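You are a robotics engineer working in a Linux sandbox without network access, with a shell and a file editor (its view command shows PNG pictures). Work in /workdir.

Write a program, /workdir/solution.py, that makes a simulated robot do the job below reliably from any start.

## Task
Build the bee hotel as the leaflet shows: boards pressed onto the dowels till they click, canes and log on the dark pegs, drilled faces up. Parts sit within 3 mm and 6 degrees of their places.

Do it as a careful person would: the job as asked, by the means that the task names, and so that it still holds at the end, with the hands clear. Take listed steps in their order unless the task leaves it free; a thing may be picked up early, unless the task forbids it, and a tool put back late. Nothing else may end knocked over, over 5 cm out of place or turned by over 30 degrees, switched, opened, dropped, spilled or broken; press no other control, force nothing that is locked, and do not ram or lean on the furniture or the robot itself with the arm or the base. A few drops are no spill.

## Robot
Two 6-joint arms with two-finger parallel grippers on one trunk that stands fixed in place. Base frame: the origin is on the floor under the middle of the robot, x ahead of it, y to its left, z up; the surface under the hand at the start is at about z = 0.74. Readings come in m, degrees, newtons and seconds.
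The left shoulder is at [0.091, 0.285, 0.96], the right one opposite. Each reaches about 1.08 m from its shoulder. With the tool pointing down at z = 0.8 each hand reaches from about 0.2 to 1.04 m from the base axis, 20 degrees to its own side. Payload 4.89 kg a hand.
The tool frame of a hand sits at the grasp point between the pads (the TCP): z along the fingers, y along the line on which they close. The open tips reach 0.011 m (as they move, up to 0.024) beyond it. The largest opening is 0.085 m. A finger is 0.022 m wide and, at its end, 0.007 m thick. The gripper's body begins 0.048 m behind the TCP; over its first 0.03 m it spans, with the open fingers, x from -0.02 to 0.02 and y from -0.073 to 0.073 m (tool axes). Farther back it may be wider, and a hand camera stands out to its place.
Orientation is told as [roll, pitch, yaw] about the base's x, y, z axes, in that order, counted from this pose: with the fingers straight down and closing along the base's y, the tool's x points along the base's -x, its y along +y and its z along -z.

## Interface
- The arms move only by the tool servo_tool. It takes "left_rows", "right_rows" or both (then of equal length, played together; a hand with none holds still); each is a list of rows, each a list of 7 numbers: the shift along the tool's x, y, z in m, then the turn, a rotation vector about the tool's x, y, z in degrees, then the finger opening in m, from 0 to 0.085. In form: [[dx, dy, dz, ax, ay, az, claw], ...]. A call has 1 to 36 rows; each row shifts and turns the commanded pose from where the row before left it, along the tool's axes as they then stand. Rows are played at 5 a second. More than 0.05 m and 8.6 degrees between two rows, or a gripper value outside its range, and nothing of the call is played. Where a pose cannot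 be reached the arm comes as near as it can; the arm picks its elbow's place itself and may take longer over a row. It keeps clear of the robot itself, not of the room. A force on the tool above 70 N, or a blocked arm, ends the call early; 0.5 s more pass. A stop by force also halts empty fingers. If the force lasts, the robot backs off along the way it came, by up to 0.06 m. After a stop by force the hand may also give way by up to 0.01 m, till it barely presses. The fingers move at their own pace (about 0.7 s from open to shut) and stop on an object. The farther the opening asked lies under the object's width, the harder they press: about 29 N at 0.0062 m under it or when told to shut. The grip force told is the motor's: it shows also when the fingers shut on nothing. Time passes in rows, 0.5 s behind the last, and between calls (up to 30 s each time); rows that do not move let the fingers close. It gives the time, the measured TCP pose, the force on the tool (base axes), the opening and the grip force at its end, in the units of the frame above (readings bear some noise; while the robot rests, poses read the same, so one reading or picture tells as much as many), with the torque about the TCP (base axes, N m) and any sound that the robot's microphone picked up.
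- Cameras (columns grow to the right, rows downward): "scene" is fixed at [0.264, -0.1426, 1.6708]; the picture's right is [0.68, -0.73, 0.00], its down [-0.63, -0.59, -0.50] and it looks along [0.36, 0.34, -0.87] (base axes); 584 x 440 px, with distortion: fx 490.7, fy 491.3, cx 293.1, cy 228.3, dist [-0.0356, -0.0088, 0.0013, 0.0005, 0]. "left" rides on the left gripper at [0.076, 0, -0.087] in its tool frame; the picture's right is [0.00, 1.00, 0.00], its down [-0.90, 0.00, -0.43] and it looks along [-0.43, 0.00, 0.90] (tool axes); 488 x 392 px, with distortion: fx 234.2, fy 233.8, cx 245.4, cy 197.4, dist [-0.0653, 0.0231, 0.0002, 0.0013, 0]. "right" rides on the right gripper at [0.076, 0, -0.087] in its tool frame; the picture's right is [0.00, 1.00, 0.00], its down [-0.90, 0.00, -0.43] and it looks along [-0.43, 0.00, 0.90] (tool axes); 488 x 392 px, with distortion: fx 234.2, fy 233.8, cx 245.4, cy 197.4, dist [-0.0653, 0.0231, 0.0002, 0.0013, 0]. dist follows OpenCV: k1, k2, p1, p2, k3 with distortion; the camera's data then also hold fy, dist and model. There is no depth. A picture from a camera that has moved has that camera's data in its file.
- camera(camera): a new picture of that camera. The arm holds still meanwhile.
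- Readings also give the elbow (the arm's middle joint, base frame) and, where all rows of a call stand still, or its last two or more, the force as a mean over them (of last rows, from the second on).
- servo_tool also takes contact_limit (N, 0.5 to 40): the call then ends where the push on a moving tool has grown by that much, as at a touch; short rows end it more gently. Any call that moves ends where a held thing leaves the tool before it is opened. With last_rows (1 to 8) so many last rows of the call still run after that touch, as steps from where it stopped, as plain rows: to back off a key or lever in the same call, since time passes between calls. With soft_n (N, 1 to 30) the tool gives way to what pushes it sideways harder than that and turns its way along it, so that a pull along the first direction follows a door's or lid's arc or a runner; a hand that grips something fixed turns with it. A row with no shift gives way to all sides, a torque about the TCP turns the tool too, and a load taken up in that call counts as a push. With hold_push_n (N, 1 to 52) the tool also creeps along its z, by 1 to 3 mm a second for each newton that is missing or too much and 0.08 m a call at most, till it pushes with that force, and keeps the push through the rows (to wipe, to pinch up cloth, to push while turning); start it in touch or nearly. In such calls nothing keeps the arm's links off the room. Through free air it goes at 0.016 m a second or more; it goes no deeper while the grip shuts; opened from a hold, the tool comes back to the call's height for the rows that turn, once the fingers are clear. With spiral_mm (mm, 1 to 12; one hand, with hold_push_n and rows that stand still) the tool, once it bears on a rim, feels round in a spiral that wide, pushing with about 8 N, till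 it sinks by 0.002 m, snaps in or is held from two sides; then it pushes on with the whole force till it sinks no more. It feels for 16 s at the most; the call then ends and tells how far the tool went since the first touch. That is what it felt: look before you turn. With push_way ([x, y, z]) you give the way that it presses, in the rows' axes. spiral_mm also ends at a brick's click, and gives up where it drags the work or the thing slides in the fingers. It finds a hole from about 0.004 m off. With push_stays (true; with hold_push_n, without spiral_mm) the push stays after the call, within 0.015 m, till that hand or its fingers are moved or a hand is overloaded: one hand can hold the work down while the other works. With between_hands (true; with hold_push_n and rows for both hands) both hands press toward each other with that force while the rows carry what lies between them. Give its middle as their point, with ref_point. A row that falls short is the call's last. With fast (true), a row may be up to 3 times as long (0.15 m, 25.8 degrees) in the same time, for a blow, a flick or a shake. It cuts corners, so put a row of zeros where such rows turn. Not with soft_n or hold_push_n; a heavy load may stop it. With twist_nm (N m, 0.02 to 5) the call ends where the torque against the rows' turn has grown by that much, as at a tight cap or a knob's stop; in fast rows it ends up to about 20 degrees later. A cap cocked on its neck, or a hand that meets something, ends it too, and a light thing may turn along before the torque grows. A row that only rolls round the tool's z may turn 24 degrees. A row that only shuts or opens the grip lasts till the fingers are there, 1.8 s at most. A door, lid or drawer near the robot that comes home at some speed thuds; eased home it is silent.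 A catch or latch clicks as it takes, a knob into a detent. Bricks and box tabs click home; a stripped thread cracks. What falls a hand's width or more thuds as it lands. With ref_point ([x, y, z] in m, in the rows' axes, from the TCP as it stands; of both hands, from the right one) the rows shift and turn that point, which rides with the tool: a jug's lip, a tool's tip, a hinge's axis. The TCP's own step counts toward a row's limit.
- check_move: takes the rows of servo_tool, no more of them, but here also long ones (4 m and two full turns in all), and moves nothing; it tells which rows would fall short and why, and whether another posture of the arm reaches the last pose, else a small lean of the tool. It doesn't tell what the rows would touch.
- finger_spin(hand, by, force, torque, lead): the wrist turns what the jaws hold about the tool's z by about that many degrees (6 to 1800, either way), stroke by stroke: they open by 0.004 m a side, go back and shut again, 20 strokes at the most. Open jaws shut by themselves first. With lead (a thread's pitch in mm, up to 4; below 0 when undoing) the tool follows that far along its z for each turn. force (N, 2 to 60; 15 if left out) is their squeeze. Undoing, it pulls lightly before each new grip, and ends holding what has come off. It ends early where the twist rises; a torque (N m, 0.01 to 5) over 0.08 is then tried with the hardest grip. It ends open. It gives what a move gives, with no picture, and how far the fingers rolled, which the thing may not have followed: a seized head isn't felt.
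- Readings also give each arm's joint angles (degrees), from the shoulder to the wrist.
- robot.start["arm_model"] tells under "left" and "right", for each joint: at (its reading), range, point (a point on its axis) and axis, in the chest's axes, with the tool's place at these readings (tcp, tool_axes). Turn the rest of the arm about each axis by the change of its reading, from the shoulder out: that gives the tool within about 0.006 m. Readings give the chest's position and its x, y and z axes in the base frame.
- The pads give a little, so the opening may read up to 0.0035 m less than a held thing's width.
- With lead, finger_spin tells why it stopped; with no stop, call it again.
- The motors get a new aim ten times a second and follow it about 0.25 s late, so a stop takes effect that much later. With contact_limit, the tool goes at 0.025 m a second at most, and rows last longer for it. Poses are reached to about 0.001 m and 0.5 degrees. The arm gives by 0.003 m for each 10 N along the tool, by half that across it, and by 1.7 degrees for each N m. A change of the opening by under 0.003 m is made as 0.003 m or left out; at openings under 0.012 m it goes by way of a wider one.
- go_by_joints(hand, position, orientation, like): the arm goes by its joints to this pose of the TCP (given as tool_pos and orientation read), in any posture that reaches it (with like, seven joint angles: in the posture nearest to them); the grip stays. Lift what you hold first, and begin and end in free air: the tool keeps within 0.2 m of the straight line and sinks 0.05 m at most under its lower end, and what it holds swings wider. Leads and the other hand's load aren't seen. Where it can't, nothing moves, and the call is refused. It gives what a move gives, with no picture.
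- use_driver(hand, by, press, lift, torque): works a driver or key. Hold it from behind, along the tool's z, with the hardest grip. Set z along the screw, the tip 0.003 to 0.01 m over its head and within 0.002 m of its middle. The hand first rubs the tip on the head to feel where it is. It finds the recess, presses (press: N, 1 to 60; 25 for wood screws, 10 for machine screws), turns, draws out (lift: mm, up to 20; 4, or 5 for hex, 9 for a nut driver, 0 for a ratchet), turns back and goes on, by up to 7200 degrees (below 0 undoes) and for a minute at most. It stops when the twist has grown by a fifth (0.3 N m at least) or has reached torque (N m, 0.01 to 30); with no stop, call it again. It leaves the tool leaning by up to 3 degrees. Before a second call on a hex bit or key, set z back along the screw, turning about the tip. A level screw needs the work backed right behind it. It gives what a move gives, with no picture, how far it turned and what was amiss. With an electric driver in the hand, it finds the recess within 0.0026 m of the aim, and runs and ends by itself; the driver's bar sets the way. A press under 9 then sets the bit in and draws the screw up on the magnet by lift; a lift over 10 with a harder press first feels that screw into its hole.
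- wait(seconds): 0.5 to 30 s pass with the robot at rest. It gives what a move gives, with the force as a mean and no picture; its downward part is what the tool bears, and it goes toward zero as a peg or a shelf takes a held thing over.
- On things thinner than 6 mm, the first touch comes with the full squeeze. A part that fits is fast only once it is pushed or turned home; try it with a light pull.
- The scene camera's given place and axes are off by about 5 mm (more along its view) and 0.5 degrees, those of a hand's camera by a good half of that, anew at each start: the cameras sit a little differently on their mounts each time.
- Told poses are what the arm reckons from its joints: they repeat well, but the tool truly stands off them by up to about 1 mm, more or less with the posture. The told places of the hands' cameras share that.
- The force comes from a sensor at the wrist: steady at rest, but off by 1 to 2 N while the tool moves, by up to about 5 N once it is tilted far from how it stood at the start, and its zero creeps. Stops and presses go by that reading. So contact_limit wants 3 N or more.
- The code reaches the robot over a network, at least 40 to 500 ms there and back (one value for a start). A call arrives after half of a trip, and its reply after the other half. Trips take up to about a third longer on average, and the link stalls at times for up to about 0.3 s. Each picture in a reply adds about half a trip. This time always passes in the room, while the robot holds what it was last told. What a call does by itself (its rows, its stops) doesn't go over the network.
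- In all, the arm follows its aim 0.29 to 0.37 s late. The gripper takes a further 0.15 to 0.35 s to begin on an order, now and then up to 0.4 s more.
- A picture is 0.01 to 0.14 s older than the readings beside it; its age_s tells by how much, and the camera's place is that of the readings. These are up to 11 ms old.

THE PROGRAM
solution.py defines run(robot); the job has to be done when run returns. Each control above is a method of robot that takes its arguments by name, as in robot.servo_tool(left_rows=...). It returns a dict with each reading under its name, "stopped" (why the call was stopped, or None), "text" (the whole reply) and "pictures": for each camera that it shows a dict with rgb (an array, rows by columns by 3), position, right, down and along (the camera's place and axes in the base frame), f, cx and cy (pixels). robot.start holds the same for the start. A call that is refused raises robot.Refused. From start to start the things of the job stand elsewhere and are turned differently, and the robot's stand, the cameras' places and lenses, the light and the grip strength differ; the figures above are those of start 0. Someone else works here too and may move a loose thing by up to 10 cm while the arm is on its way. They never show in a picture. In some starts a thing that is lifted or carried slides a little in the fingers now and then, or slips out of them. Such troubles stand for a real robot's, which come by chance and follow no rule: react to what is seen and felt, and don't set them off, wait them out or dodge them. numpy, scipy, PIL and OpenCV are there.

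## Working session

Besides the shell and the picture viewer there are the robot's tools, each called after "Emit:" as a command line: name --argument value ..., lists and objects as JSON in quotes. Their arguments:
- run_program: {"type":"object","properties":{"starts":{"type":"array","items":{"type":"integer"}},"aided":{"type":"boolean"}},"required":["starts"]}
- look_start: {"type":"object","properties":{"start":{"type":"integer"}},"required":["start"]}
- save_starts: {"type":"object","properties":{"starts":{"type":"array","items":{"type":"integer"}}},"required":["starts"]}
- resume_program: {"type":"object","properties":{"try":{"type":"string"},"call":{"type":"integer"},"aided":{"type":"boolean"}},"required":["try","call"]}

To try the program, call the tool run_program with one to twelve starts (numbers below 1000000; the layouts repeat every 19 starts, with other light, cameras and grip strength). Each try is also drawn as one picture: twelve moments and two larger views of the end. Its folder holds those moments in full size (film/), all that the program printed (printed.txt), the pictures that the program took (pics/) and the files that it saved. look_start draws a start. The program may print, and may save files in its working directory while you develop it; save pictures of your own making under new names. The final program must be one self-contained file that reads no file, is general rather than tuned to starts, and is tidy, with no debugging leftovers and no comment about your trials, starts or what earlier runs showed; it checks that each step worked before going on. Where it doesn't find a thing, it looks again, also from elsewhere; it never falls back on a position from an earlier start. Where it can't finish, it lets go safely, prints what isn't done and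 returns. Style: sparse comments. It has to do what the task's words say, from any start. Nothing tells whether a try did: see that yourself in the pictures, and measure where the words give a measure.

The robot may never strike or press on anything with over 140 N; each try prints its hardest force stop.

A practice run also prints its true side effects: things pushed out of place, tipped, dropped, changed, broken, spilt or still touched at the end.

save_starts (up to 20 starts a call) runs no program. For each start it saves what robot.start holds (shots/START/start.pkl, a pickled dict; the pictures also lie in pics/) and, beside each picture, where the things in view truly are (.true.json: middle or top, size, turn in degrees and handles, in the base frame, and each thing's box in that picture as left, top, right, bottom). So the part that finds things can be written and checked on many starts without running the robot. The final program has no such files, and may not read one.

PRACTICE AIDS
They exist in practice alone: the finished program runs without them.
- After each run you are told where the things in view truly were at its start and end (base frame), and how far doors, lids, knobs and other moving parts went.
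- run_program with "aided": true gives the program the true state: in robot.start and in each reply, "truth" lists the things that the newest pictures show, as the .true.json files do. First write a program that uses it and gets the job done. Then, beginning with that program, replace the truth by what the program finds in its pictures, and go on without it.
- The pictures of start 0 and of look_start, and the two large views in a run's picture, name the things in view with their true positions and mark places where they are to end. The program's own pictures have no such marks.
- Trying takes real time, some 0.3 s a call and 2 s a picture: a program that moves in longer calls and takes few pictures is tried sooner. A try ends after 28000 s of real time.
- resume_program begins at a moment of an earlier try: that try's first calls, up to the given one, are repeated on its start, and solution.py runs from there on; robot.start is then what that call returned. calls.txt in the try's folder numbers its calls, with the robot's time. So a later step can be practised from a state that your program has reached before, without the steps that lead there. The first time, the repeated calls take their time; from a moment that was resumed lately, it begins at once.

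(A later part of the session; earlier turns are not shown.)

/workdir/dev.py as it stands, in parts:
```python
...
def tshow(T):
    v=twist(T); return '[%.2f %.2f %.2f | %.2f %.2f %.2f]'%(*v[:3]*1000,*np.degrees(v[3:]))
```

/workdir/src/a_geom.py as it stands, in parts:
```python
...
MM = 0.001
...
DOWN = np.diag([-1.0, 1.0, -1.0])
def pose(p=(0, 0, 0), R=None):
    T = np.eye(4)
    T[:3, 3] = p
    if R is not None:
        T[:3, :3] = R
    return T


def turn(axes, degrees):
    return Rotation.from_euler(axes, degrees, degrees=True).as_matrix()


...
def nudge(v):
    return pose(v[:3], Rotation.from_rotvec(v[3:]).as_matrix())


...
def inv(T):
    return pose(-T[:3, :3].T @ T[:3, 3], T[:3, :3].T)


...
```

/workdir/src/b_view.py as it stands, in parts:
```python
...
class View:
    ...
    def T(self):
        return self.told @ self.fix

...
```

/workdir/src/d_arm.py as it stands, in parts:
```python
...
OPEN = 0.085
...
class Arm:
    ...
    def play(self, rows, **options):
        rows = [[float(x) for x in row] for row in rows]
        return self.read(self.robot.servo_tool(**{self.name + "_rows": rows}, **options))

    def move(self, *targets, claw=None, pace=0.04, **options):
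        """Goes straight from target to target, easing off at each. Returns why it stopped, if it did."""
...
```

```bash
cd /workdir && ls && cat build.sh && cat src/a_geom.py
```

```text
base.py
build.sh
cam.py
core.py
dev.py
exp1.py
exp2.py
lib.py
mont.py
pics
runs
shots
solution.py
src
start0
t1.py
t2.py
t3.py
t4.py
t5.py
tmp
truth.py
#!/bin/bash
cd /workdir; cat src/*.py "$@" > solution.py
"""Builds the bee hotel in the leaflet's order, finding every part with the hand cameras."""
import functools
import itertools

import cv2
import numpy as np
from scipy.spatial.transform import Rotation

# ---------------------------------------------------------------- poses

MM = 0.001
TABLE = 0.74
UP = np.array([0.0, 0.0, 1.0])
DOWN = np.diag([-1.0, 1.0, -1.0])


def pose(p=(0, 0, 0), R=None):
    T = np.eye(4)
    T[:3, 3] = p
    if R is not None:
        T[:3, :3] = R
    return T


def turn(axes, degrees):
    return Rotation.from_euler(axes, degrees, degrees=True).as_matrix()


def flat(x, y, z, degrees=0.0):
    return pose((x, y, z), turn("z", degrees))


def nudge(v):
    return pose(v[:3], Rotation.from_rotvec(v[3:]).as_matrix())


def twist(T):
    return np.r_[T[:3, 3], Rotation.from_matrix(T[:3, :3]).as_rotvec()]


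def inv(T):
    return pose(-T[:3, :3].T @ T[:3, 3], T[:3, :3].T)


def apply(T, P):
    return np.asarray(P, float) @ T[:3, :3].T + T[:3, 3]


def shifted(T, v):
    return pose(v) @ T


def raised(T, dz):
    return shifted(T, dz * UP)


def unit(v):
    return v / np.maximum(np.linalg.norm(v, axis=-1, keepdims=True), 1e-12)


def heading(v):
    return np.degrees(np.arctan2(v[1], v[0]))


def wrap(degrees, period=360):
    return (degrees + period / 2) % period - period / 2


def angle(a, b):
    return np.degrees(np.arccos(np.clip(unit(a) @ unit(b), -1, 1)))


# ---------------------------------------------------------------- shapes


class Solid:
    """A prism over an anticlockwise outline; levels are (height, scale) pairs. Given in mm."""

    def __init__(self, outline, levels, colour=None, smooth=False, axes=np.eye(3)):
        outline = np.asarray(outline, float)
        n, m, middle = len(outline), len(levels), outline.mean(0)
        rings = [np.c_[middle + (outline - middle) * k, np.full(n, z)] for z, k in levels]
        V = np.concatenate(rings) * MM
        i = np.arange(n)
        j = (i + 1) % n
        sides = [unit(np.cross(V[k * n + j] - V[k * n + i], V[k * n + n + i] - V[k * n + i])) for k in range(m - 1)]
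        normals = np.r_[np.concatenate(sides), [-UP, UP]]
        self.depths = (normals * np.r_[V[:-n], V[[0, -1]]]).sum(1)
        self.normals, self.corners = normals @ axes.T, V @ axes.T
        foot, top = np.full(n, len(normals) - 2), np.full(n, len(normals) - 1)
        edges = []
        for k in range(m):
            below, above = (k * n - n + i if k else foot), (k * n + i if k < m - 1 else top)
            edges.append(np.c_[k * n + i, k * n + j, below, above, np.full(n, 0 < k < m - 1)])
            if k < m - 1:
                edges.append(np.c_[k * n + j, k * n + n + j, k * n + i, k * n + j, np.full(n, smooth)])
        self.edges = np.concatenate(edges)
        self.colour = colour
        self.middle = self.corners.mean(0)
        self.radius = np.linalg.norm(self.corners - self.middle, axis=1).max()

    def hit(self, eye, rays, grow):
        """How far along each ray from the eye the solid begins; inf where it is missed."""
        out = np.full(len(rays), np.inf)
        along = (rays @ (self.middle - eye) / (rays * rays).sum(1)).clip(0)
        miss = np.linalg.norm(eye + rays * along[:, None] - self.middle, axis=1)
        near = np.flatnonzero(miss < self.radius + 2 * abs(grow))
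        if len(near):
            slope = rays[near] @ self.normals.T
            slope[np.abs(slope) < 1e-12] = 1e-12
            t = (self.depths + grow - self.normals @ eye) / slope
            enter, leave = np.where(slope < 0, t, 0).max(1).clip(0), np.where(slope > 0, t, np.inf).min(1)
            out[near] = np.where(enter < leave, enter, np.inf)
        return out


class Shape:
    """Solids, and drilled holes that show only as outlines."""

    def __init__(self, solids, holes=()):
        self.solids, self.holes = list(solids), list(holes)
        ends, planes, soft = [], [], []
        for solid in self.solids + self.holes:
            e = solid.edges
            if solid in self.holes:
                e = e[e[:, 3] == len(solid.normals) - 1][:, [0, 1, 3, 3, 4]]
            ends.append(solid.corners[e[:, :2]])
            planes.append(np.c_[solid.normals, solid.depths][e[:, 2:4]])
            soft.append(e[:, 4] > 0)
        self.ends, self.planes, self.soft = map(np.concatenate, (ends, planes, soft))
        self.corners = np.concatenate([s.corners for s in self.solids])
        self.middle = (self.corners.min(0) + self.corners.max(0)) / 2
        self.radius = np.linalg.norm(self.corners - self.middle, axis=1).max()
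        self.wire = self.along(np.ones(len(self.ends), bool), 4 * MM)[0]

    def along(self, chosen, step):
        a, d = self.ends[chosen, 0], self.ends[chosen, 1] - self.ends[chosen, 0]
        length = np.linalg.norm(d, axis=1)
        end = np.cumsum(length)
        s = np.arange(step / 2, length.sum(), step)
        k = np.searchsorted(end, s).clip(0, len(end) - 1)
        return a[k] + d[k] * (1 - (end[k] - s) / length[k])[:, None], unit(d[k])

    def outline(self, eye, step):
        """Points and directions along the edges that face the eye."""
        front = self.planes[..., :3] @ eye > self.planes[..., 3]
        return self.along(np.where(self.soft, front[:, 0] ^ front[:, 1], front.any(1)), step)

    def hit(self, eye, rays, grow=0.0):
        return np.min([s.hit(eye, rays, grow) for s in self.solids], axis=0)

    def distance(self, P):
        return min((P @ s.normals.T - s.depths).max(1).min() for s in self.solids)


def gap(a, Ta, b, Tb, enough=0.03):
    """About the least distance between two shapes, up to enough; below 0 where they overlap."""
    T = inv(Ta) @ Tb
    least = enough
    for one, other, into in ((a, b, T), (b, a, inv(T))):
        P = apply(into, other.wire)
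        P = P[np.linalg.norm(P - one.middle, axis=1) < one.radius + enough]
        if not len(P):
            break
        least = min(least, one.distance(P))
    return least


def box(lx, ly, z0, z1, colour=None, x=0, y=0, degrees=0):
    outline = np.array([[-1, -1], [1, -1], [1, 1], [-1, 1]]) * [lx / 2, ly / 2]
    return Solid(outline @ turn("z", degrees)[:2, :2].T + [x, y], [(z0, 1), (z1, 1)], colour)


def rod(diameter, levels, colour=None, x=0, y=0, n=12):
    a = np.arange(n) * 2 * np.pi / n
    r = diameter / 2 / np.cos(np.pi / n) ** 0.6
    return Solid(np.c_[x + r * np.cos(a), y + r * np.sin(a)], levels, colour, smooth=True)


def hole(diameter, x=0, y=0):
    return rod(diameter, [(84.9, 1), (85.1, 1)], "hole", x, y)


def tip(opening):
    """How far the finger tips reach beyond the TCP."""
    return 0.024 - 0.057 * (1 - np.sqrt(1 - ((opening / 2 - 0.006) / 0.057) ** 2))


@functools.lru_cache(None)
def gripper(opening_mm, whole=False):
    h, t = opening_mm / 2, tip(opening_mm * MM) / MM
    across = np.array([[0, 0, 1.0], [1, 0, 0], [0, 1, 0]])
    profiles = [
        ([(h, t - 41), (h + 7, t - 41), (h + 7, t), (h, t)], 11),
        ([(h + 7, t - 45), (h + 14, t - 45), (h + 14, t - 7), (h + 7, t - 7)], 8),
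        ([(h, t - 56), (h + 36, t - 56), (h + 33, t - 47), (h + 16, t - 40), (h, t - 40)], 14),
        ([(7, -100), (76, -100), (76, -78), (h + 36, t - 54), (h, t - 54), (7, -82)], 18),
    ]
    solids = [Solid(p, [(-w, 1), (w, 1)], axes=turn("z", a) @ across) for p, w in profiles for a in (0, 180)]
    solids.append(Solid([(-45, -100), (45, -100), (28, -54), (16, -48), (-16, -48), (-28, -54)], [(-22, 1), (22, 1)], axes=across))
    if whole:
        solids += [rod(90, [(-290, 1), (-85, 1)]), box(55, 40, -120, -72, x=73), box(28, 50, -130, -75, x=-42)]
    return Shape(solids)


# ---------------------------------------------------------------- the kit

SIZE = {
    "cane": (18, 18, 85),
    "log": (44, 44, 85),
    "block": (47, 47, 85),
    "cross": (95, 12, 70),
    "side": (104, 12, 70),
    "roof": (100, 12, 100),
}
ROUND = ("cane", "log")
DOWEL_SPAN = {"cross": 28, "side": 38, "roof": 33}
PLATE = 0.012
PIN = 0.016


def spot(x, y, degrees=0):
    return flat(x * MM, y * MM, 0, degrees)


# Places on the back board's upper face; y points to the ridge.
PLACES = (
    [("cane", spot(x, -8.5)) for x in (-38, -19, 0, 19, 38)]
    + [("cross", spot(0, y)) for y in (-24.5, 7.5, -84.5)]
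    + [("side", spot(x, -38.5, 90)) for x in (-54, 54)]
    + [("block", spot(x, -54.5)) for x in (-23.75, 23.75)]
    + [("log", spot(0, 38.3))]
    + [("cane", spot(x, 24.4)) for x in (-33.45, 33.45)]
    + [("roof", spot(39.95 * s, 42.5, -45 * s)) for s in (-1, 1)]
)


def make_shapes():
    tall = [(0, 1), (85, 1)]
    grid = itertools.product((-1, 0, 1), repeat=2)
    spokes = np.radians(np.arange(0, 360, 60))
    shapes = {kind: Shape([box(*SIZE[kind][:2], 0, SIZE[kind][2], kind)]) for kind in DOWEL_SPAN}
    shapes["cane"] = Shape([rod(18, tall, "cane", n=16)], [hole(11)])
    shapes["log"] = Shape([rod(44, tall, "log", n=24)], [hole(7)])
    shapes["block"] = Shape([box(47, 47, 0, 85, "block")], [hole(6 if i * j else 8, 14 * i, 14 * j) for i, j in grid])
    half = [(60, -90.5), (60, 14), (71.1, 2.9), (79.6, 11.4)]
    plate = half + [(0, 91)] + [(-x, y) for x, y in half[::-1]]
    solids = [Solid(plate, [(-12, 1), (0, 1)], "cross"), box(12, 12, 0, 100, "roof", 0, 82.5, 45)]
    for kind, T in PLACES:
        if kind in ROUND:
            solids.append(rod(9.7, [(0, 1), (12, 1), (16, 0.5)], "peg", *T[:2, 3] / MM))
        elif kind in DOWEL_SPAN:
            for s in (-1, 1):
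                x, y, _ = apply(T, (s * DOWEL_SPAN[kind] * MM, 0, 0)) / MM
                solids.append(rod(6, [(0, 1), (12, 1), (14.5, 0.6)], "dowel", x, y, 8))
    shapes["back"] = Shape(solids)
    return shapes


SHAPES = make_shapes()


class Thing:
    def __init__(self, kind, T, floor=TABLE):
        self.kind, self.T, self.floor, self.shape = kind, T, floor, SHAPES[kind]

    @property
    def middle(self):
        return apply(self.T, self.shape.middle)
```

```bash
cd /workdir && cat src/b_view.py src/d_arm.py
```

```text
# ---------------------------------------------------------------- pictures

MOUNT = pose((0.076, 0, -0.087), turn("zy", [90, -25.42]))


class View:
    """A hand camera's picture, with the pose and opening of that hand."""

    def __init__(self, picture, opening, fix):
        u, _, v = np.linalg.svd(np.array([picture["right"], picture["down"], picture["along"]], float).T)
        self.told, self.fix = pose(picture["position"], u @ v), fix
        self.tool = self.told @ inv(MOUNT)
        self.hand = gripper(round(opening / MM))
        self.focal = np.array([picture["f"], picture.get("fy", picture["f"])])
        self.centre = np.array([picture["cx"], picture["cy"]])
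        self.dist = np.array(picture.get("dist", np.zeros(5)), float)
        self.rgb = np.asarray(picture["rgb"], np.float32)[..., :3]
        self.size = np.array(self.rgb.shape[1::-1])

    @property
    def T(self):
        return self.told @ self.fix

    def project(self, P):
        T = self.T
        c = (P - T[:3, 3]) @ T[:3, :3]
        depth = np.maximum(c[..., 2], 1e-3)
        x, y = c[..., 0] / depth, c[..., 1] / depth
        r = np.minimum(x * x + y * y, 4)
        k1, k2, p1, p2, k3 = self.dist
        g = 1 + r * (k1 + r * (k2 + r * k3))
        uv = [x * g + 2 * p1 * x * y + p2 * (r + 2 * x * x), y * g + p1 * (r + 2 * y * y) + 2 * p2 * x * y]
        return np.stack(uv, -1) * self.focal + self.centre

    def sees(self, P, blockers=(), grow=0.5 * MM):
        """Which points are in the picture, and not behind the hand or a blocker."""
        uv = self.project(P)
        seen = ((uv > 3) & (uv < self.size - 4)).all(1)
        eye = self.T[:3, 3]
        for shape, T, by in [(self.hand, self.tool, 0.5 * MM)] + [(s, T, grow) for s, T in blockers]:
            if seen.any():
                seen[seen] = shape.hit(apply(inv(T), eye), (P[seen] - eye) @ T[:3, :3], by) > 1
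        return seen

    def edges(self, shape, T, blockers, floor, pixels=2.5):
        """The shape's visible edges as points and directions in its own frame."""
        eye = apply(inv(T), self.T[:3, 3])
        P, D = shape.outline(eye, pixels * np.linalg.norm(eye - shape.middle) / self.focal[0])
        W = apply(T, P)
        keep = (W[:, 2] > floor + 2 * MM) & self.sees(W, blockers)
        if keep.any():
            keep[keep] = shape.hit(eye, P[keep] - eye, -0.2 * MM) > 1
        return P[keep], D[keep]

    def match(self, W, directions, reach):
        """Looks across each edge point for a step in colour: normals, places along them, strengths, weights."""
        uv = self.project(W)
        tangent = self.project(W + 1e-4 * directions) - uv
        stretch = np.linalg.norm(tangent, axis=1) * np.linalg.norm(W - self.T[:3, 3], axis=1) / (1e-4 * self.focal[0])
        tangent = unit(tangent)
        normal = tangent[:, ::-1] * [1, -1]
        offsets = np.arange(-reach - 1.5, reach + 1.6, 0.5)
        line = uv[:, None] + offsets[:, None] * normal[:, None]
        profile = sum(sample(self.rgb, line + k * tangent[:, None], cv2.INTER_CUBIC) for k in (-1, 0, 1)) / 3
        step = profile[:, 4:] - profile[:, :-4] + profile[:, 3:-1] - profile[:, 1:-3]
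        g = np.linalg.norm(step, axis=2) / np.sqrt(profile[:, 2:-2].clip(0).sum(2) + 40)
        offsets = offsets[3:-3]
        peaks = (g[:, 1:-1] > g[:, :-2]) & (g[:, 1:-1] >= g[:, 2:])
        k = np.argmax(peaks * g[:, 1:-1] * np.exp(-((offsets / reach) ** 2)), 1)
        i = np.arange(len(k))
        a, b, c = g[i, k], g[i, k + 1], g[i, k + 2]
        found = peaks[i, k]
        offset = offsets[k] + 0.25 * (a - c) / np.minimum(a - 2 * b + c, -1e-6)
        return normal, (uv * normal).sum(1) + offset * found, found * np.clip((b - 0.4) / 1.2, 0, 1), stretch.clip(0, 1)

    def errors(self, W, normal, target):
        """Pixel errors across the edges, and their gradients by the points."""
        here = (self.project(W) * normal).sum(1)
        gradient = np.stack([(self.project(W + d) * normal).sum(1) - here for d in np.eye(3) * 1e-5], 1) / 1e-5
        return here - target, gradient


def sample(image, uv, mode=cv2.INTER_LINEAR):
    uv = uv.astype(np.float32)
    return cv2.remap(image, uv[..., 0], uv[..., 1], mode, borderMode=cv2.BORDER_REPLICATE)


def freedom(mm, degrees):
    return np.r_[np.array(mm) * MM, np.radians(degrees)]


RESTING = freedom((30, 30, 0.5), (0.1, 0.1, 20))
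HELD = freedom((8, 0.5, 8), (0.4, 10, 0.4))
LOOSE = freedom((10, 10, 10), (10, 10, 10))
CAMERA = freedom((3, 3, 3), (0.4, 0.4, 0.4))


def levers(W, gradient, frame):
    return np.c_[gradient @ frame[:3, :3], np.cross(W - frame[:3, 3], gradient) @ frame[:3, :3]]


def fit(thing, views, others=(), free=RESTING, frame=None, reaches=(6, 4, 2.5, 1.5), calibrate=False):
    """Moves the thing's outline onto the edges in the views: its pose, and the share of edges that agree.

    free is the expected error along and about the axes of frame. With calibrate, the views' common
    camera correction is refined in place as well.
    """
    frame = pose(thing.middle) if frame is None else frame
    others = [o for o in others if o is not thing]
    spread = np.r_[free, CAMERA if calibrate else np.full(6, 1e-9)]
    v = np.r_[np.zeros(6), twist(views[0].fix) if calibrate else np.zeros(6)]
    T, share = thing.T, 0.0
    for reach in reaches:
        found = []
        for view in views:
            P, D = view.edges(thing.shape, T, [(o.shape, o.T) for o in others], thing.floor)
            if len(P):
                found.append((view, P, *view.match(apply(T, P), D @ T[:3, :3].T, reach)))
        if sum(len(f[1]) for f in found) < 12:
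            return thing.T, 0.0
        strength, length = (np.concatenate([f[k] for f in found]) for k in (4, 5))
        for _ in range(4):
            errors, rows = [], []
            for view, P, normal, target, *_ in found:
                W = apply(T, P)
                error, gradient = view.errors(W, normal, target)
                errors.append(error)
                rows.append(np.c_[levers(W, gradient, frame), -levers(W, gradient, view.T)])
            error, J = np.concatenate(errors), np.concatenate(rows) * spread
            weight = strength * length / (1 + (error / (0.3 * reach)) ** 2) / (0.5 * reach) ** 2
            v -= spread * np.linalg.solve(J.T * weight @ J + np.eye(12), J.T @ (weight * error) + v / spread)
            T = frame @ nudge(v[:6]) @ inv(frame) @ thing.T
            if calibrate:
                views[0].fix[:] = nudge(v[6:])
        share = float(np.average(strength * (np.abs(error) < 0.9), weights=length))
    return T, share


# ---------------------------------------------------------------- arms

OPEN = 0.085


class Trouble(Exception):
    """A step did not go as it should."""


class Arm:
    def __init__(self, robot, name):
        self.robot, self.name = robot, name
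        self.side = 1 if name == "left" else -1
        self.fix = np.eye(4)
        self.claw = OPEN
        self.read(robot.start)
        model = robot.start["arm_model"][name]
        chest = pose(robot.start["chest position"], np.array(robot.start["chest axes"]).T)
        points, across = np.array(model["point"]), np.array(model["axis"][1])
        in_plane = points - np.outer(points @ across, across)
        self.base = apply(chest, points[0])
        self.length = sum(np.linalg.norm(in_plane[b] - in_plane[a]) for a, b in ((1, 3), (3, 4)))
        self.offset = abs((points[5] - points[0]) @ across)
        wrist = model["tcp"] - points[5]
        self.wrist, self.hand = abs(wrist @ model["axis"][5]), abs(wrist @ model["axis"][6])

    def read(self, reply):
        self.reply = reply
        self.T = pose(reply[self.name + "_tool_pos"], turn("xyz", reply[self.name + "_orientation"]) @ DOWN)
        self.force = np.array(reply[self.name + "_ft_force"])
        self.opening = reply[self.name + "_finger_gap"]
        return reply

    def posture(self, T):
        """For a tool pose: the arm's spare length, its heading and the roll of its last joint."""
        w = T[:3, 3] - self.hand * T[:3, 2] - self.base
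        swing = np.arctan2(w[1], w[0]) + self.side * np.arcsin(min(self.offset / np.hypot(w[0], w[1]), 1))
        across = np.array([-np.sin(swing), np.cos(swing), 0])
        ahead = unit(np.cross(T[:3, 2], across))
        spare = self.length - np.linalg.norm(w - self.wrist * ahead + self.side * self.offset * across)
        return spare, np.degrees(swing), np.degrees(np.arctan2(-ahead @ T[:3, 1], -ahead @ T[:3, 0]))

    def reaches(self, *poses, spare=0.015):
        return all(p[0] > spare and abs(p[2]) < 166 for p in map(self.posture, poses))

    def split(self, T):
        """A pose as position, lean and a yaw that is unwound like the last joint."""
        axis = np.cross(-UP, T[:3, 2])
        lean = unit(axis) * np.radians(angle(-UP, T[:3, 2]))
        _, swing, roll = self.posture(T)
        yaw = heading(Rotation.from_rotvec(-lean).apply(-T[:3, 0]))
        return np.r_[T[:3, 3], lean, swing + roll + wrap(yaw - swing - roll)]

    def play(self, rows, **options):
        rows = [[float(x) for x in row] for row in rows]
        return self.read(self.robot.servo_tool(**{self.name + "_rows": rows}, **options))

    def move(self, *targets, claw=None, pace=0.04, **options):
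        """Goes straight from target to target, easing off at each. Returns why it stopped, if it did."""
        self.claw = self.claw if claw is None else float(np.clip(claw, 0, OPEN))
        path = [self.T]
        for target in targets:
            a, b = self.split(path[-1]), self.split(target)
            degrees = np.degrees(np.linalg.norm(b[3:6] - a[3:6])) + abs(b[6] - a[6])
            n = int(np.ceil(max(np.linalg.norm(b[:3] - a[:3]) / pace, degrees / 8, 1)))
            steps = np.r_[0.35, 0.7, np.ones(n - 2), 0.7, 0.35] if n > 2 and pace > 0.01 else np.ones(n)
            for c in a + np.outer(np.cumsum(steps) / steps.sum(), b - a):
                path.append(pose(c[:3], Rotation.from_rotvec(c[3:6]).as_matrix() @ turn("z", c[6]) @ DOWN))
        rows = [np.r_[twist(inv(p) @ q) * np.repeat([1, 180 / np.pi], 3), self.claw] for p, q in zip(path, path[1:])]
        for first in range(0, len(rows), 36):
            stopped = self.play(rows[first:first + 36], **options)["stopped"]
            if stopped:
                return stopped
        return None

    def grip(self, claw):
        self.claw = float(np.clip(claw, 0, OPEN))
        self.play([[0, 0, 0, 0, 0, 0, self.claw]] * 2)

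    def look(self):
        view = View(self.robot.camera(camera=self.name)["pictures"][self.name], self.opening, self.fix)
        self.T = view.tool
        return view
```

```bash
cd /workdir && cat dev.py lib.py mont.py truth.py exp1.py exp2.py; cat runs/008_start0/printed.txt | head -150
```

```text
import json as _json
def load_view(path,opening=0.085,fix=None):
    p=_json.load(open(path.replace('.png','.json'))); p['rgb']=cv2.imread(path)[...,::-1].copy()
    return View(p,opening,np.eye(4) if fix is None else fix)
def from_truth(t):
    kind=[k for k in SHAPES if k in t['name']][0]
    c=t['centre']
    if kind=='back': return Thing(kind,flat(c[0],c[1],TABLE+PLATE,t['yaw']))
    return Thing(kind,flat(c[0],c[1],t['foot_top_z'][0],t['yaw']+(90 if kind=='side' else 0)),0.772 if kind in DOWEL_SPAN else t['foot_top_z'][0])
def overlay(view,things,scale=2,others=None,crop=None):
    im=cv2.resize(view.rgb.astype(np.uint8)[...,::-1],None,fx=scale,fy=scale,interpolation=cv2.INTER_CUBIC)
    for t in things:
        P,D=view.edges(t.shape,t.T,[(o.shape,o.T) for o in (others or things) if o is not t],t.floor)
        if len(P):
            for p in (view.project(apply(t.T,P))+.5)*scale: cv2.circle(im,(int(p[0]),int(p[1])),scale//4,(255,255,0),-1)
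    if crop: im=im[crop[1]*scale:crop[3]*scale,crop[0]*scale:crop[2]*scale]
    return im
def show(T):
    e=Rotation.from_matrix(T[:3,:3]).as_euler('xyz',degrees=True)
    return '[%.1f %.1f %.1f | %.2f %.2f %.2f]'%(*T[:3,3]*1000,*e)
def tshow(T):
    v=twist(T); return '[%.2f %.2f %.2f | %.2f %.2f %.2f]'%(*v[:3]*1000,*np.degrees(v[3:]))
import glob as _g
for _f in sorted(_g.glob('/workdir/src/*.py'))+['/workdir/dev.py']: exec(compile(open(_f).read(),_f,'exec'))
from mont import mont
from truth import truth
import glob,time,pickle
np.set_printoptions(suppress=True,precision=4,linewidth=160)
import cv2, numpy as np, sys
def mont(files,cols,out,scale=1.0,labels=None):
    ims=[cv2.imread(f) if isinstance(f,str) else f for f in files]
    h=max(i.shape[0] for i in ims); w=max(i.shape[1] for i in ims)
    rows=(len(ims)+cols-1)//cols
    M=np.zeros((rows*h,cols*w,3),np.uint8)
    for k,i in enumerate(ims):
        i=i.copy()
        cv2.putText(i,str(labels[k]) if labels else str(k),(5,20),0,0.6,(0,255,255),2)
        M[k//cols*h:k//cols*h+i.shape[0],k%cols*w:k%cols*w+i.shape[1]]=i
    if scale!=1: M=cv2.resize(M,None,fx=scale,fy=scale,interpolation=cv2.INTER_AREA if scale<1 else cv2.INTER_CUBIC)
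    cv2.imwrite(out,M)
import json,glob
def truth(s):
    seen={}
    for c in ('scene','left','right'):
        for t in json.load(open(f'shots/{s}/pics/000_{c}.true.json'))['things']:
            seen[(t['name'],tuple(t['centre']))]=t
    return [seen[k] for k in sorted(seen)]
def note(a,tag):
    o=a.reply
    print('  ',tag,o['clock'],show(a.T@pose(R=DOWN)),'F',a.force,'g',a.opening,o[a.name+'_finger_force'],[l[:150] for l in o['text'].split('\n') if not l.startswith(('left','right','clock','chest'))])
def aim(P,d,yaw,pitch=0):
    R=turn('xyz',(0,pitch,yaw))@DOWN
    r=R@MOUNT[:3,:3]@unit(np.array([0,-0.15,1]))
    return pose(np.array(P)-d*r-R@MOUNT[:3,3],R)
class X:
    def __init__(s,robot,resume=False):
        s.robot=robot; s.L=Arm(robot,'left'); s.R=Arm(robot,'right'); s.placed=[]
        if resume: return
        s.th=[from_truth(t) for t in robot.start['truth']]
        s.back=[t for t in s.th if t.kind=='back'][0]
        c=[t for t in s.th if t.kind=='cane']
        c.sort(key=lambda t:t.T[0,3]); 
        for p in ((0.651,-0.132),(0.712,-0.045)): s.th.append(Thing('cane',flat(*p,0.752),0.752))
    def hotel(s):
        return s.placed
    def calibrate(s):
        L=s.L; V=[]
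        s.R.move(pose((0.45,-0.5,1.1),DOWN))
        for yaw,pitch in ((-75,0),(0,-12),(0,15),(100,0)):
            L.move(aim(s.back.T[:3,3],0.25,yaw,pitch)); V.append(L.look())
        s.back.T,sh=fit(s.back,V,s.th,calibrate=True,reaches=(6,4,3,2,1.5)); print('cal',show(s.back.T),sh,tshow(L.fix))
    def see_hotel(s,v,held=None):
        sol=list(SHAPES['back'].solids)
        T,sh=fit(s.back,[v],s.th+s.placed+([held] if held else []),reaches=(8,5,3,1.5))
        d=T@inv(s.back.T); print('   hotel',show(T),round(sh,2))
        if sh>0.5:
            for t in s.placed: t.T=d@t.T
            s.back.T=T
    def see_held(s,v,t,H):
        t.T=v.tool@H; t.floor=0
        T,sh=fit(t,[v],s.placed+[s.back],HELD,v.tool@pose((0,0,0.015)),reaches=(6,4,2.5,1.5))
        print('   held',tshow(inv(H)@inv(v.tool)@T),round(sh,2)); t.T=T
        return inv(v.tool)@T
    def pick(s,t,depth,dx,Tplace,close_deg):
        L=s.L; lx,w,h=np.array(SIZE[t.kind])*MM
        H=pose((dx,0,tip(w)-depth+h),DOWN)
        L.move(pose((*L.T[:2,3],1.0),L.T[:3,:3]))
        yaws=[heading(t.T[:3,0])+k for k in ((0,180) if t.kind in DOWEL_SPAN else (0,90,180,270))]
        if t.kind=='cane': yaws=[-9,-9+180]
        if t.kind=='log': yaws=[-27]
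        yaws.sort(key=lambda y:abs(wrap(y)))
        yaw=yaws[0]
        if t.kind=='block' and t.T[0,3]<0.6: yaw=[y for y in yaws if abs(wrap(y-16))<20][0]
        G=flat(*t.T[:3,3],yaw)@inv(H)
        L.move(pose((*G[:2,3],1.0),G[:3,:3]),pose((*G[:2,3],t.T[2,3]+h+0.06),G[:3,:3]),claw=w+0.018)
        v=L.look(); T0=t.T; t.T,sh=fit(t,[v],s.th); print('pick',t.kind,show(t.T),round(sh,2))
        if t.kind not in ROUND: yaw+=wrap(heading(t.T[:3,0])-heading(T0[:3,0]))
        G=flat(*t.T[:3,3],yaw)@inv(H)
        L.move(raised(G,depth+0.005)); L.move(G,pace=0.015); note(L,'at')
        L.grip(0); note(L,'gripped')
        H=inv(L.T)@flat(*t.T[:3,3],yaw); H[1,3]=0; H[:3,:3]=DOWN
        s.th.remove(t)
        L.move(raised(L.T,0.03),pace=0.008); note(L,'lifted')
        L.move(pose((*G[:2,3],0.88+H[2,3]),G[:3,:3]))
        return H
    def hover(s,t,H,place,z,off,close_deg):
        L=s.L
        if s.flip is None:
            s.flip=min((0,180),key=lambda k:abs(L.posture(s.back.T@place@flat(0,0,0,close_deg+k)@inv(H))[2]))
        goal=lambda z,off: s.back.T@pose((*off,z))@place@flat(0,0,0,close_deg+s.flip)
        if L.T[2,3]-H[2,3]>0.87: L.move(goal(0.125,off)@inv(H)); v=L.look(); s.see_hotel(v,Thing(t.kind,v.tool@H)); H=s.see_held(v,t,H)
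        L.move(goal(z+0.004,off)@inv(H),pace=0.02); v=L.look(); s.see_hotel(v,Thing(t.kind,v.tool@H)); H=s.see_held(v,t,H)
        for dz in (0.002,0.001,0):
            L.move(goal(z+dz,(0,0))@inv(H)); print('   err',tshow(inv(goal(z+dz,(0,0)))@L.T@H),L.force)
        return H,goal(0,(0,0))
    def down(s,H,goal,to=-0.002,limit=5):
        L=s.L
        L.move(raised(L.T,goal[2,3]+to-(L.T@H)[2,3]),pace=0.003,contact_limit=limit); note(L,'down'); print('   err',tshow(inv(goal)@L.T@H))
    def push(s,H,goal,forces):
        L=s.L
        for f in forces:
            L.play([[0,0,0,0,0,0,L.claw]]*5,hold_push_n=f); note(L,'push %d'%f); print('   err',tshow(inv(goal)@L.T@H))
            if 'click' in L.reply['text']: break
    def leave(s,t,goal,by=0.006):
        L=s.L
        L.grip(L.opening+by); note(L,'open')
        L.move(raised(L.T,0.06),pace=0.02)
        t.T=goal; t.floor=goal[2,3]; v=L.look(); s.placed.append(t); s.see_hotel(v)
        T,sh=fit(t,[v],s.placed+[s.back],LOOSE,t.T); print('   placed',tshow(inv(t.T)@T),round(sh,2))
    def job(s,i):
        kind,place=PLACES[i]; s.flip=None
        t=[t for t in s.th if t.kind==kind][0]
        print('=====',i,kind)
        if i<5:
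            H=s.pick(t,0.028,0,place,0); H,goal=s.hover(t,H,place,0.018,(0.003,0),0); s.down(H,goal); s.leave(t,goal)
        elif i<7:
            H=s.pick(t,0.008,0,place,0); H,goal=s.hover(t,H,place,0.025,(0,-0.003 if i==5 else 0.003),0)
            s.L.grip(0.020); note(s.L,'dropped'); v=s.L.look()
            t.T=goal; T,sh=fit(t,[v],s.placed+[s.back],LOOSE,t.T,reaches=(10,6,4,2,1.5)); print('   fell',tshow(inv(t.T)@T),round(sh,2))
            s.L.move(raised(s.L.T,0.015)); s.L.grip(0)
            H=pose((0,-0.004*np.sign((s.L.T[:3,1]@s.back.T[:3,1])*(-1 if i==5 else 1)),0.024+0.07),DOWN)
            s.L.move(raised(goal,0.02)@inv(H)); s.down(H,goal); s.push(H,goal,(10,15,20,25,30,40))
            s.L.move(raised(s.L.T,0.025)); s.leave(t,goal,0.03)
        elif i<10:
            H=s.pick(t,0.028,0,place,0) if i==7 else s.pick(t,0.028,0.012,place,0)
            if i>7: s.flip=180 if False else [k for k in (0,180) if ((s.back.T@place@flat(0,0,0,k)@inv(H))[:3,3]-(s.back.T@place)[:3,3])@s.back.T[:3,1]<0][0]
            H,goal=s.hover(t,H,place,0.017,((0,0),(-0.003,0),(0.003,0))[i-7],0); s.down(H,goal); s.push(H,goal,(10,15,20,25,30,40)); s.leave(t,goal)
def run(robot):
    x=X(robot); x.calibrate()
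    for i in range(10): x.job(i)
def run(robot):
    L=Arm(robot,'left')
    L.move(pose((0.68,0.25,0.95),turn('z',-50)@DOWN))
    T0=L.T.copy()
    def rep(tag):
        o=L.reply
        print(tag,tshow(inv(T0)@L.T),o['left_joint angles'])
    rep('arrived')
    for i in range(2): L.read(robot.wait(seconds=0.5)); rep('wait')
    for i in range(2): L.play([[0]*6+[OPEN]]); rep('zero')
    for ax,st in ((0,0.0003),(1,0.0003),(2,0.001),(5,0.15)):
        c=0
        for k in [1]*6+[-1]*6:
            r=[0]*6+[OPEN]; r[ax]=st*k; c+=st*k; L.play([r]); rep('ax%d %.2f'%(ax,c*(1000 if ax<3 else 1)))
arrived [0.00 0.00 0.00 | 0.00 0.00 0.00] [3.3, 23.5, 0.0, 90.3, 114.0, 90.0, -46.8]
wait [-0.06 0.08 -0.10 | 0.10 0.00 -0.10] [3.3, 23.5, 0.0, 90.3, 113.9, 90.0, -46.7]
wait [-0.06 0.08 -0.10 | 0.10 0.00 -0.10] [3.3, 23.5, 0.0, 90.3, 113.9, 90.0, -46.7]
zero [-0.06 0.08 0.00 | 0.10 0.00 -0.10] [3.3, 23.5, 0.0, 90.3, 113.9, 90.0, -46.7]
zero [-0.06 0.08 -0.10 | 0.10 0.00 -0.10] [3.3, 23.5, 0.0, 90.3, 113.9, 90.0, -46.7]
ax0 0.30 [0.72 0.08 -0.10 | 0.10 0.00 -0.10] [3.2, 23.4, 0.0, 90.4, 114.0, 90.0, -46.8]
ax0 0.60 [0.78 0.00 -0.10 | 0.10 0.00 -0.10] [3.2, 23.4, 0.0, 90.4, 114.0, 90.0, -46.8]
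ax0 0.90 [0.78 0.00 -0.10 | 0.10 0.00 -0.10] [3.2, 23.4, 0.0, 90.4, 114.0, 90.0, -46.8]
ax0 1.20 [0.78 0.00 -0.10 | 0.10 0.00 -0.10] [3.2, 23.4, 0.0, 90.4, 114.0, 90.0, -46.8]
ax0 1.50 [1.93 0.18 -0.20 | 0.10 0.00 -0.10] [3.2, 23.3, 0.0, 90.6, 114.0, 90.0, -46.8]
ax0 1.80 [1.86 0.12 -0.20 | 0.10 0.00 -0.10] [3.2, 23.3, 0.0, 90.6, 114.0, 90.0, -46.8]
ax0 1.50 [1.86 0.12 -0.20 | 0.10 0.00 -0.10] [3.2, 23.3, 0.0, 90.6, 114.0, 90.0, -46.8]
ax0 1.20 [1.86 0.12 -0.20 | 0.10 0.00 -0.10] [3.2, 23.3, 0.0, 90.6, 114.0, 90.0, -46.8]
ax0 0.90 [0.93 0.13 0.20 | 0.10 0.00 -0.10] [3.3, 23.4, 0.0, 90.4, 114.0, 90.0, -46.8]
ax0 0.60 [0.93 0.13 0.10 | 0.10 0.00 -0.10] [3.2, 23.4, 0.0, 90.4, 114.0, 90.0, -46.8]
ax0 0.30 [0.87 0.21 0.10 | 0.10 0.00 -0.10] [3.2, 23.4, 0.0, 90.4, 114.0, 90.0, -46.8]
ax0 0.00 [-0.04 0.36 0.00 | 0.10 0.00 -0.10] [3.3, 23.5, 0.0, 90.2, 113.9, 90.0, -46.7]
ax1 0.30 [-0.04 0.36 -0.10 | 0.10 0.00 -0.10] [3.3, 23.5, 0.0, 90.2, 113.9, 90.0, -46.7]
ax1 0.60 [-0.04 0.36 -0.10 | 0.10 0.00 -0.10] [3.3, 23.5, 0.0, 90.2, 113.9, 90.0, -46.7]
ax1 0.90 [-0.25 1.23 0.00 | 0.10 0.00 -0.10] [3.2, 23.6, 0.0, 90.1, 113.9, 90.0, -46.8]
ax1 1.20 [-0.32 1.16 -0.10 | 0.10 0.00 -0.10] [3.2, 23.6, 0.0, 90.1, 113.9, 90.0, -46.8]
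ax1 1.50 [-0.32 1.16 -0.10 | 0.10 0.00 -0.10] [3.2, 23.6, 0.0, 90.2, 113.9, 90.0, -46.8]
ax1 1.80 [0.05 2.13 -0.09 | 0.10 0.00 -0.10] [3.2, 23.7, 0.0, 90.1, 113.9, 90.0, -46.8]
ax1 1.50 [-0.03 2.06 0.01 | 0.10 0.00 -0.10] [3.2, 23.7, 0.0, 90.1, 113.9, 90.0, -46.8]
ax1 1.20 [-0.03 1.28 -0.10 | 0.10 0.00 -0.10] [3.2, 23.6, 0.0, 90.2, 113.9, 90.0, -46.8]
ax1 0.90 [0.05 1.34 -0.10 | 0.10 0.00 -0.10] [3.2, 23.6, 0.0, 90.1, 113.9, 90.0, -46.8]
ax1 0.60 [0.05 1.34 -0.10 | 0.10 0.00 -0.10] [3.2, 23.6, 0.0, 90.1, 113.9, 90.0, -46.8]
ax1 0.30 [-0.33 0.24 0.10 | 0.10 0.00 -0.10] [3.3, 23.5, 0.0, 90.2, 113.9, 90.0, -46.7]
ax1 0.00 [-0.26 0.31 0.10 | 0.10 0.00 -0.10] [3.3, 23.5, 0.0, 90.2, 113.9, 90.0, -46.7]
ax2 1.00 [0.00 -0.00 0.90 | 0.10 0.00 -0.10] [3.3, 23.6, 0.0, 90.3, 114.1, 90.0, -46.7]
ax2 2.00 [0.00 -0.01 2.00 | 0.10 0.00 -0.10] [3.3, 23.6, 0.0, 90.4, 114.2, 90.0, -46.7]
ax2 3.00 [-0.05 0.21 2.80 | 0.10 0.00 -0.10] [3.3, 23.7, 0.0, 90.5, 114.3, 90.0, -46.7]
ax2 4.00 [-0.05 0.21 2.90 | 0.10 0.00 -0.10] [3.3, 23.7, 0.0, 90.5, 114.3, 90.0, -46.7]
ax2 5.00 [-0.20 0.07 4.20 | 0.10 0.00 -0.10] [3.3, 23.8, 0.0, 90.6, 114.5, 90.0, -46.7]
ax2 6.00 [0.09 0.04 5.70 | 0.10 0.00 -0.10] [3.3, 23.8, 0.0, 90.7, 114.7, 90.0, -46.7]
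ax2 5.00 [0.02 0.12 4.70 | 0.10 0.00 -0.10] [3.3, 23.8, 0.0, 90.6, 114.6, 90.0, -46.7]
ax2 4.00 [-0.04 0.20 3.80 | 0.10 0.00 -0.10] [3.3, 23.7, 0.0, 90.5, 114.4, 90.0, -46.7]
ax2 3.00 [-0.19 0.22 2.60 | 0.10 0.00 -0.10] [3.3, 23.7, 0.0, 90.5, 114.3, 90.0, -46.7]
ax2 2.00 [-0.13 0.15 1.70 | 0.10 0.00 -0.10] [3.3, 23.6, 0.0, 90.4, 114.1, 90.0, -46.7]
ax2 1.00 [-0.13 0.15 0.80 | 0.10 0.00 -0.10] [3.3, 23.6, 0.0, 90.3, 114.0, 90.0, -46.7]
ax2 0.00 [-0.05 0.22 -0.40 | 0.10 0.00 -0.10] [3.3, 23.5, 0.0, 90.2, 113.9, 90.0, -46.7]
ax5 0.15 [-0.13 0.15 -0.40 | 0.10 0.00 -0.10] [3.3, 23.5, 0.0, 90.2, 113.9, 90.0, -46.7]
ax5 0.30 [-0.13 0.15 -0.40 | 0.10 0.00 -0.10] [3.3, 23.5, 0.0, 90.2, 113.9, 90.0, -46.7]
ax5 0.45 [-0.13 0.15 -0.40 | 0.10 -0.00 0.40] [3.3, 23.5, 0.0, 90.2, 113.9, 90.0, -47.2]
ax5 0.60 [-0.13 0.15 -0.40 | 0.10 -0.00 0.40] [3.3, 23.5, 0.0, 90.2, 113.9, 90.0, -47.2]
ax5 0.75 [-0.13 0.15 -0.40 | 0.10 -0.00 0.40] [3.3, 23.5, 0.0, 90.2, 113.9, 90.0, -47.2]
ax5 0.90 [-0.05 0.22 -0.40 | 0.10 -0.00 0.90] [3.3, 23.5, 0.0, 90.2, 113.9, 90.0, -47.7]
ax5 0.75 [-0.13 0.15 -0.40 | 0.10 -0.00 0.90] [3.3, 23.5, 0.0, 90.2, 113.9, 90.0, -47.7]
ax5 0.60 [-0.12 0.30 -0.40 | 0.10 -0.00 0.40] [3.3, 23.5, 0.0, 90.2, 113.9, 90.0, -47.2]
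ax5 0.45 [-0.05 0.22 -0.40 | 0.10 -0.00 0.40] [3.3, 23.5, 0.0, 90.2, 113.9, 90.0, -47.2]
ax5 0.30 [-0.05 0.22 -0.40 | 0.10 -0.00 0.40] [3.3, 23.5, 0.0, 90.2, 113.9, 90.0, -47.2]
ax5 0.15 [-0.12 0.30 -0.40 | 0.10 0.00 -0.10] [3.3, 23.5, 0.0, 90.2, 113.9, 90.0, -46.7]
ax5 -0.00 [-0.12 0.30 -0.50 | 0.10 0.00 -0.10] [3.3, 23.5, 0.0, 90.2, 113.9, 90.0, -46.7]
```

```bash
cd /workdir && cat > exp3.py <<'E'
def run(robot):
    L=Arm(robot,'left')
    L.move(pose((0.68,0.25,0.95),turn('z',-50)@DOWN))
    L.play([[0,0,0.004,0,0,0,OPEN]])
    T0=L.T.copy(); C=T0.copy()
    rng=np.random.default_rng(0)
    for i in range(24):
        r=np.r_[rng.uniform(-1,1,2)*MM,0.003*(1 if i%6<3 else -1),0,0,rng.uniform(-.3,.3)]
        C=C@nudge(np.r_[r[:3],np.radians(r[3:])]); L.play([[*r,OPEN]])
        print(i,np.round(r[:3]*1000,2),round(r[5],2),tshow(inv(C)@L.T))
    print('contact-limit rows')
    for i in range(8):
        r=np.r_[rng.uniform(-1,1,2)*MM,0.003*(1 if i%6<3 else -1),0,0,rng.uniform(-.3,.3)]
        C=C@nudge(np.r_[r[:3],np.radians(r[3:])]); L.play([[*r,OPEN]],contact_limit=5)
        print(i,np.round(r[:3]*1000,2),round(r[5],2),tshow(inv(C)@L.T))
    print('big')
    for i in range(12):
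        r=np.r_[rng.uniform(-10,10,3)*MM,0,0,rng.uniform(-5,5)]
        C=C@nudge(np.r_[r[:3],np.radians(r[3:])]); L.play([[*r,OPEN]])
        print(i,np.round(r[:3]*1000,2),round(r[5],2),tshow(inv(C)@L.T))
E
./build.sh dev.py exp3.py
```

```text
(no output)
```

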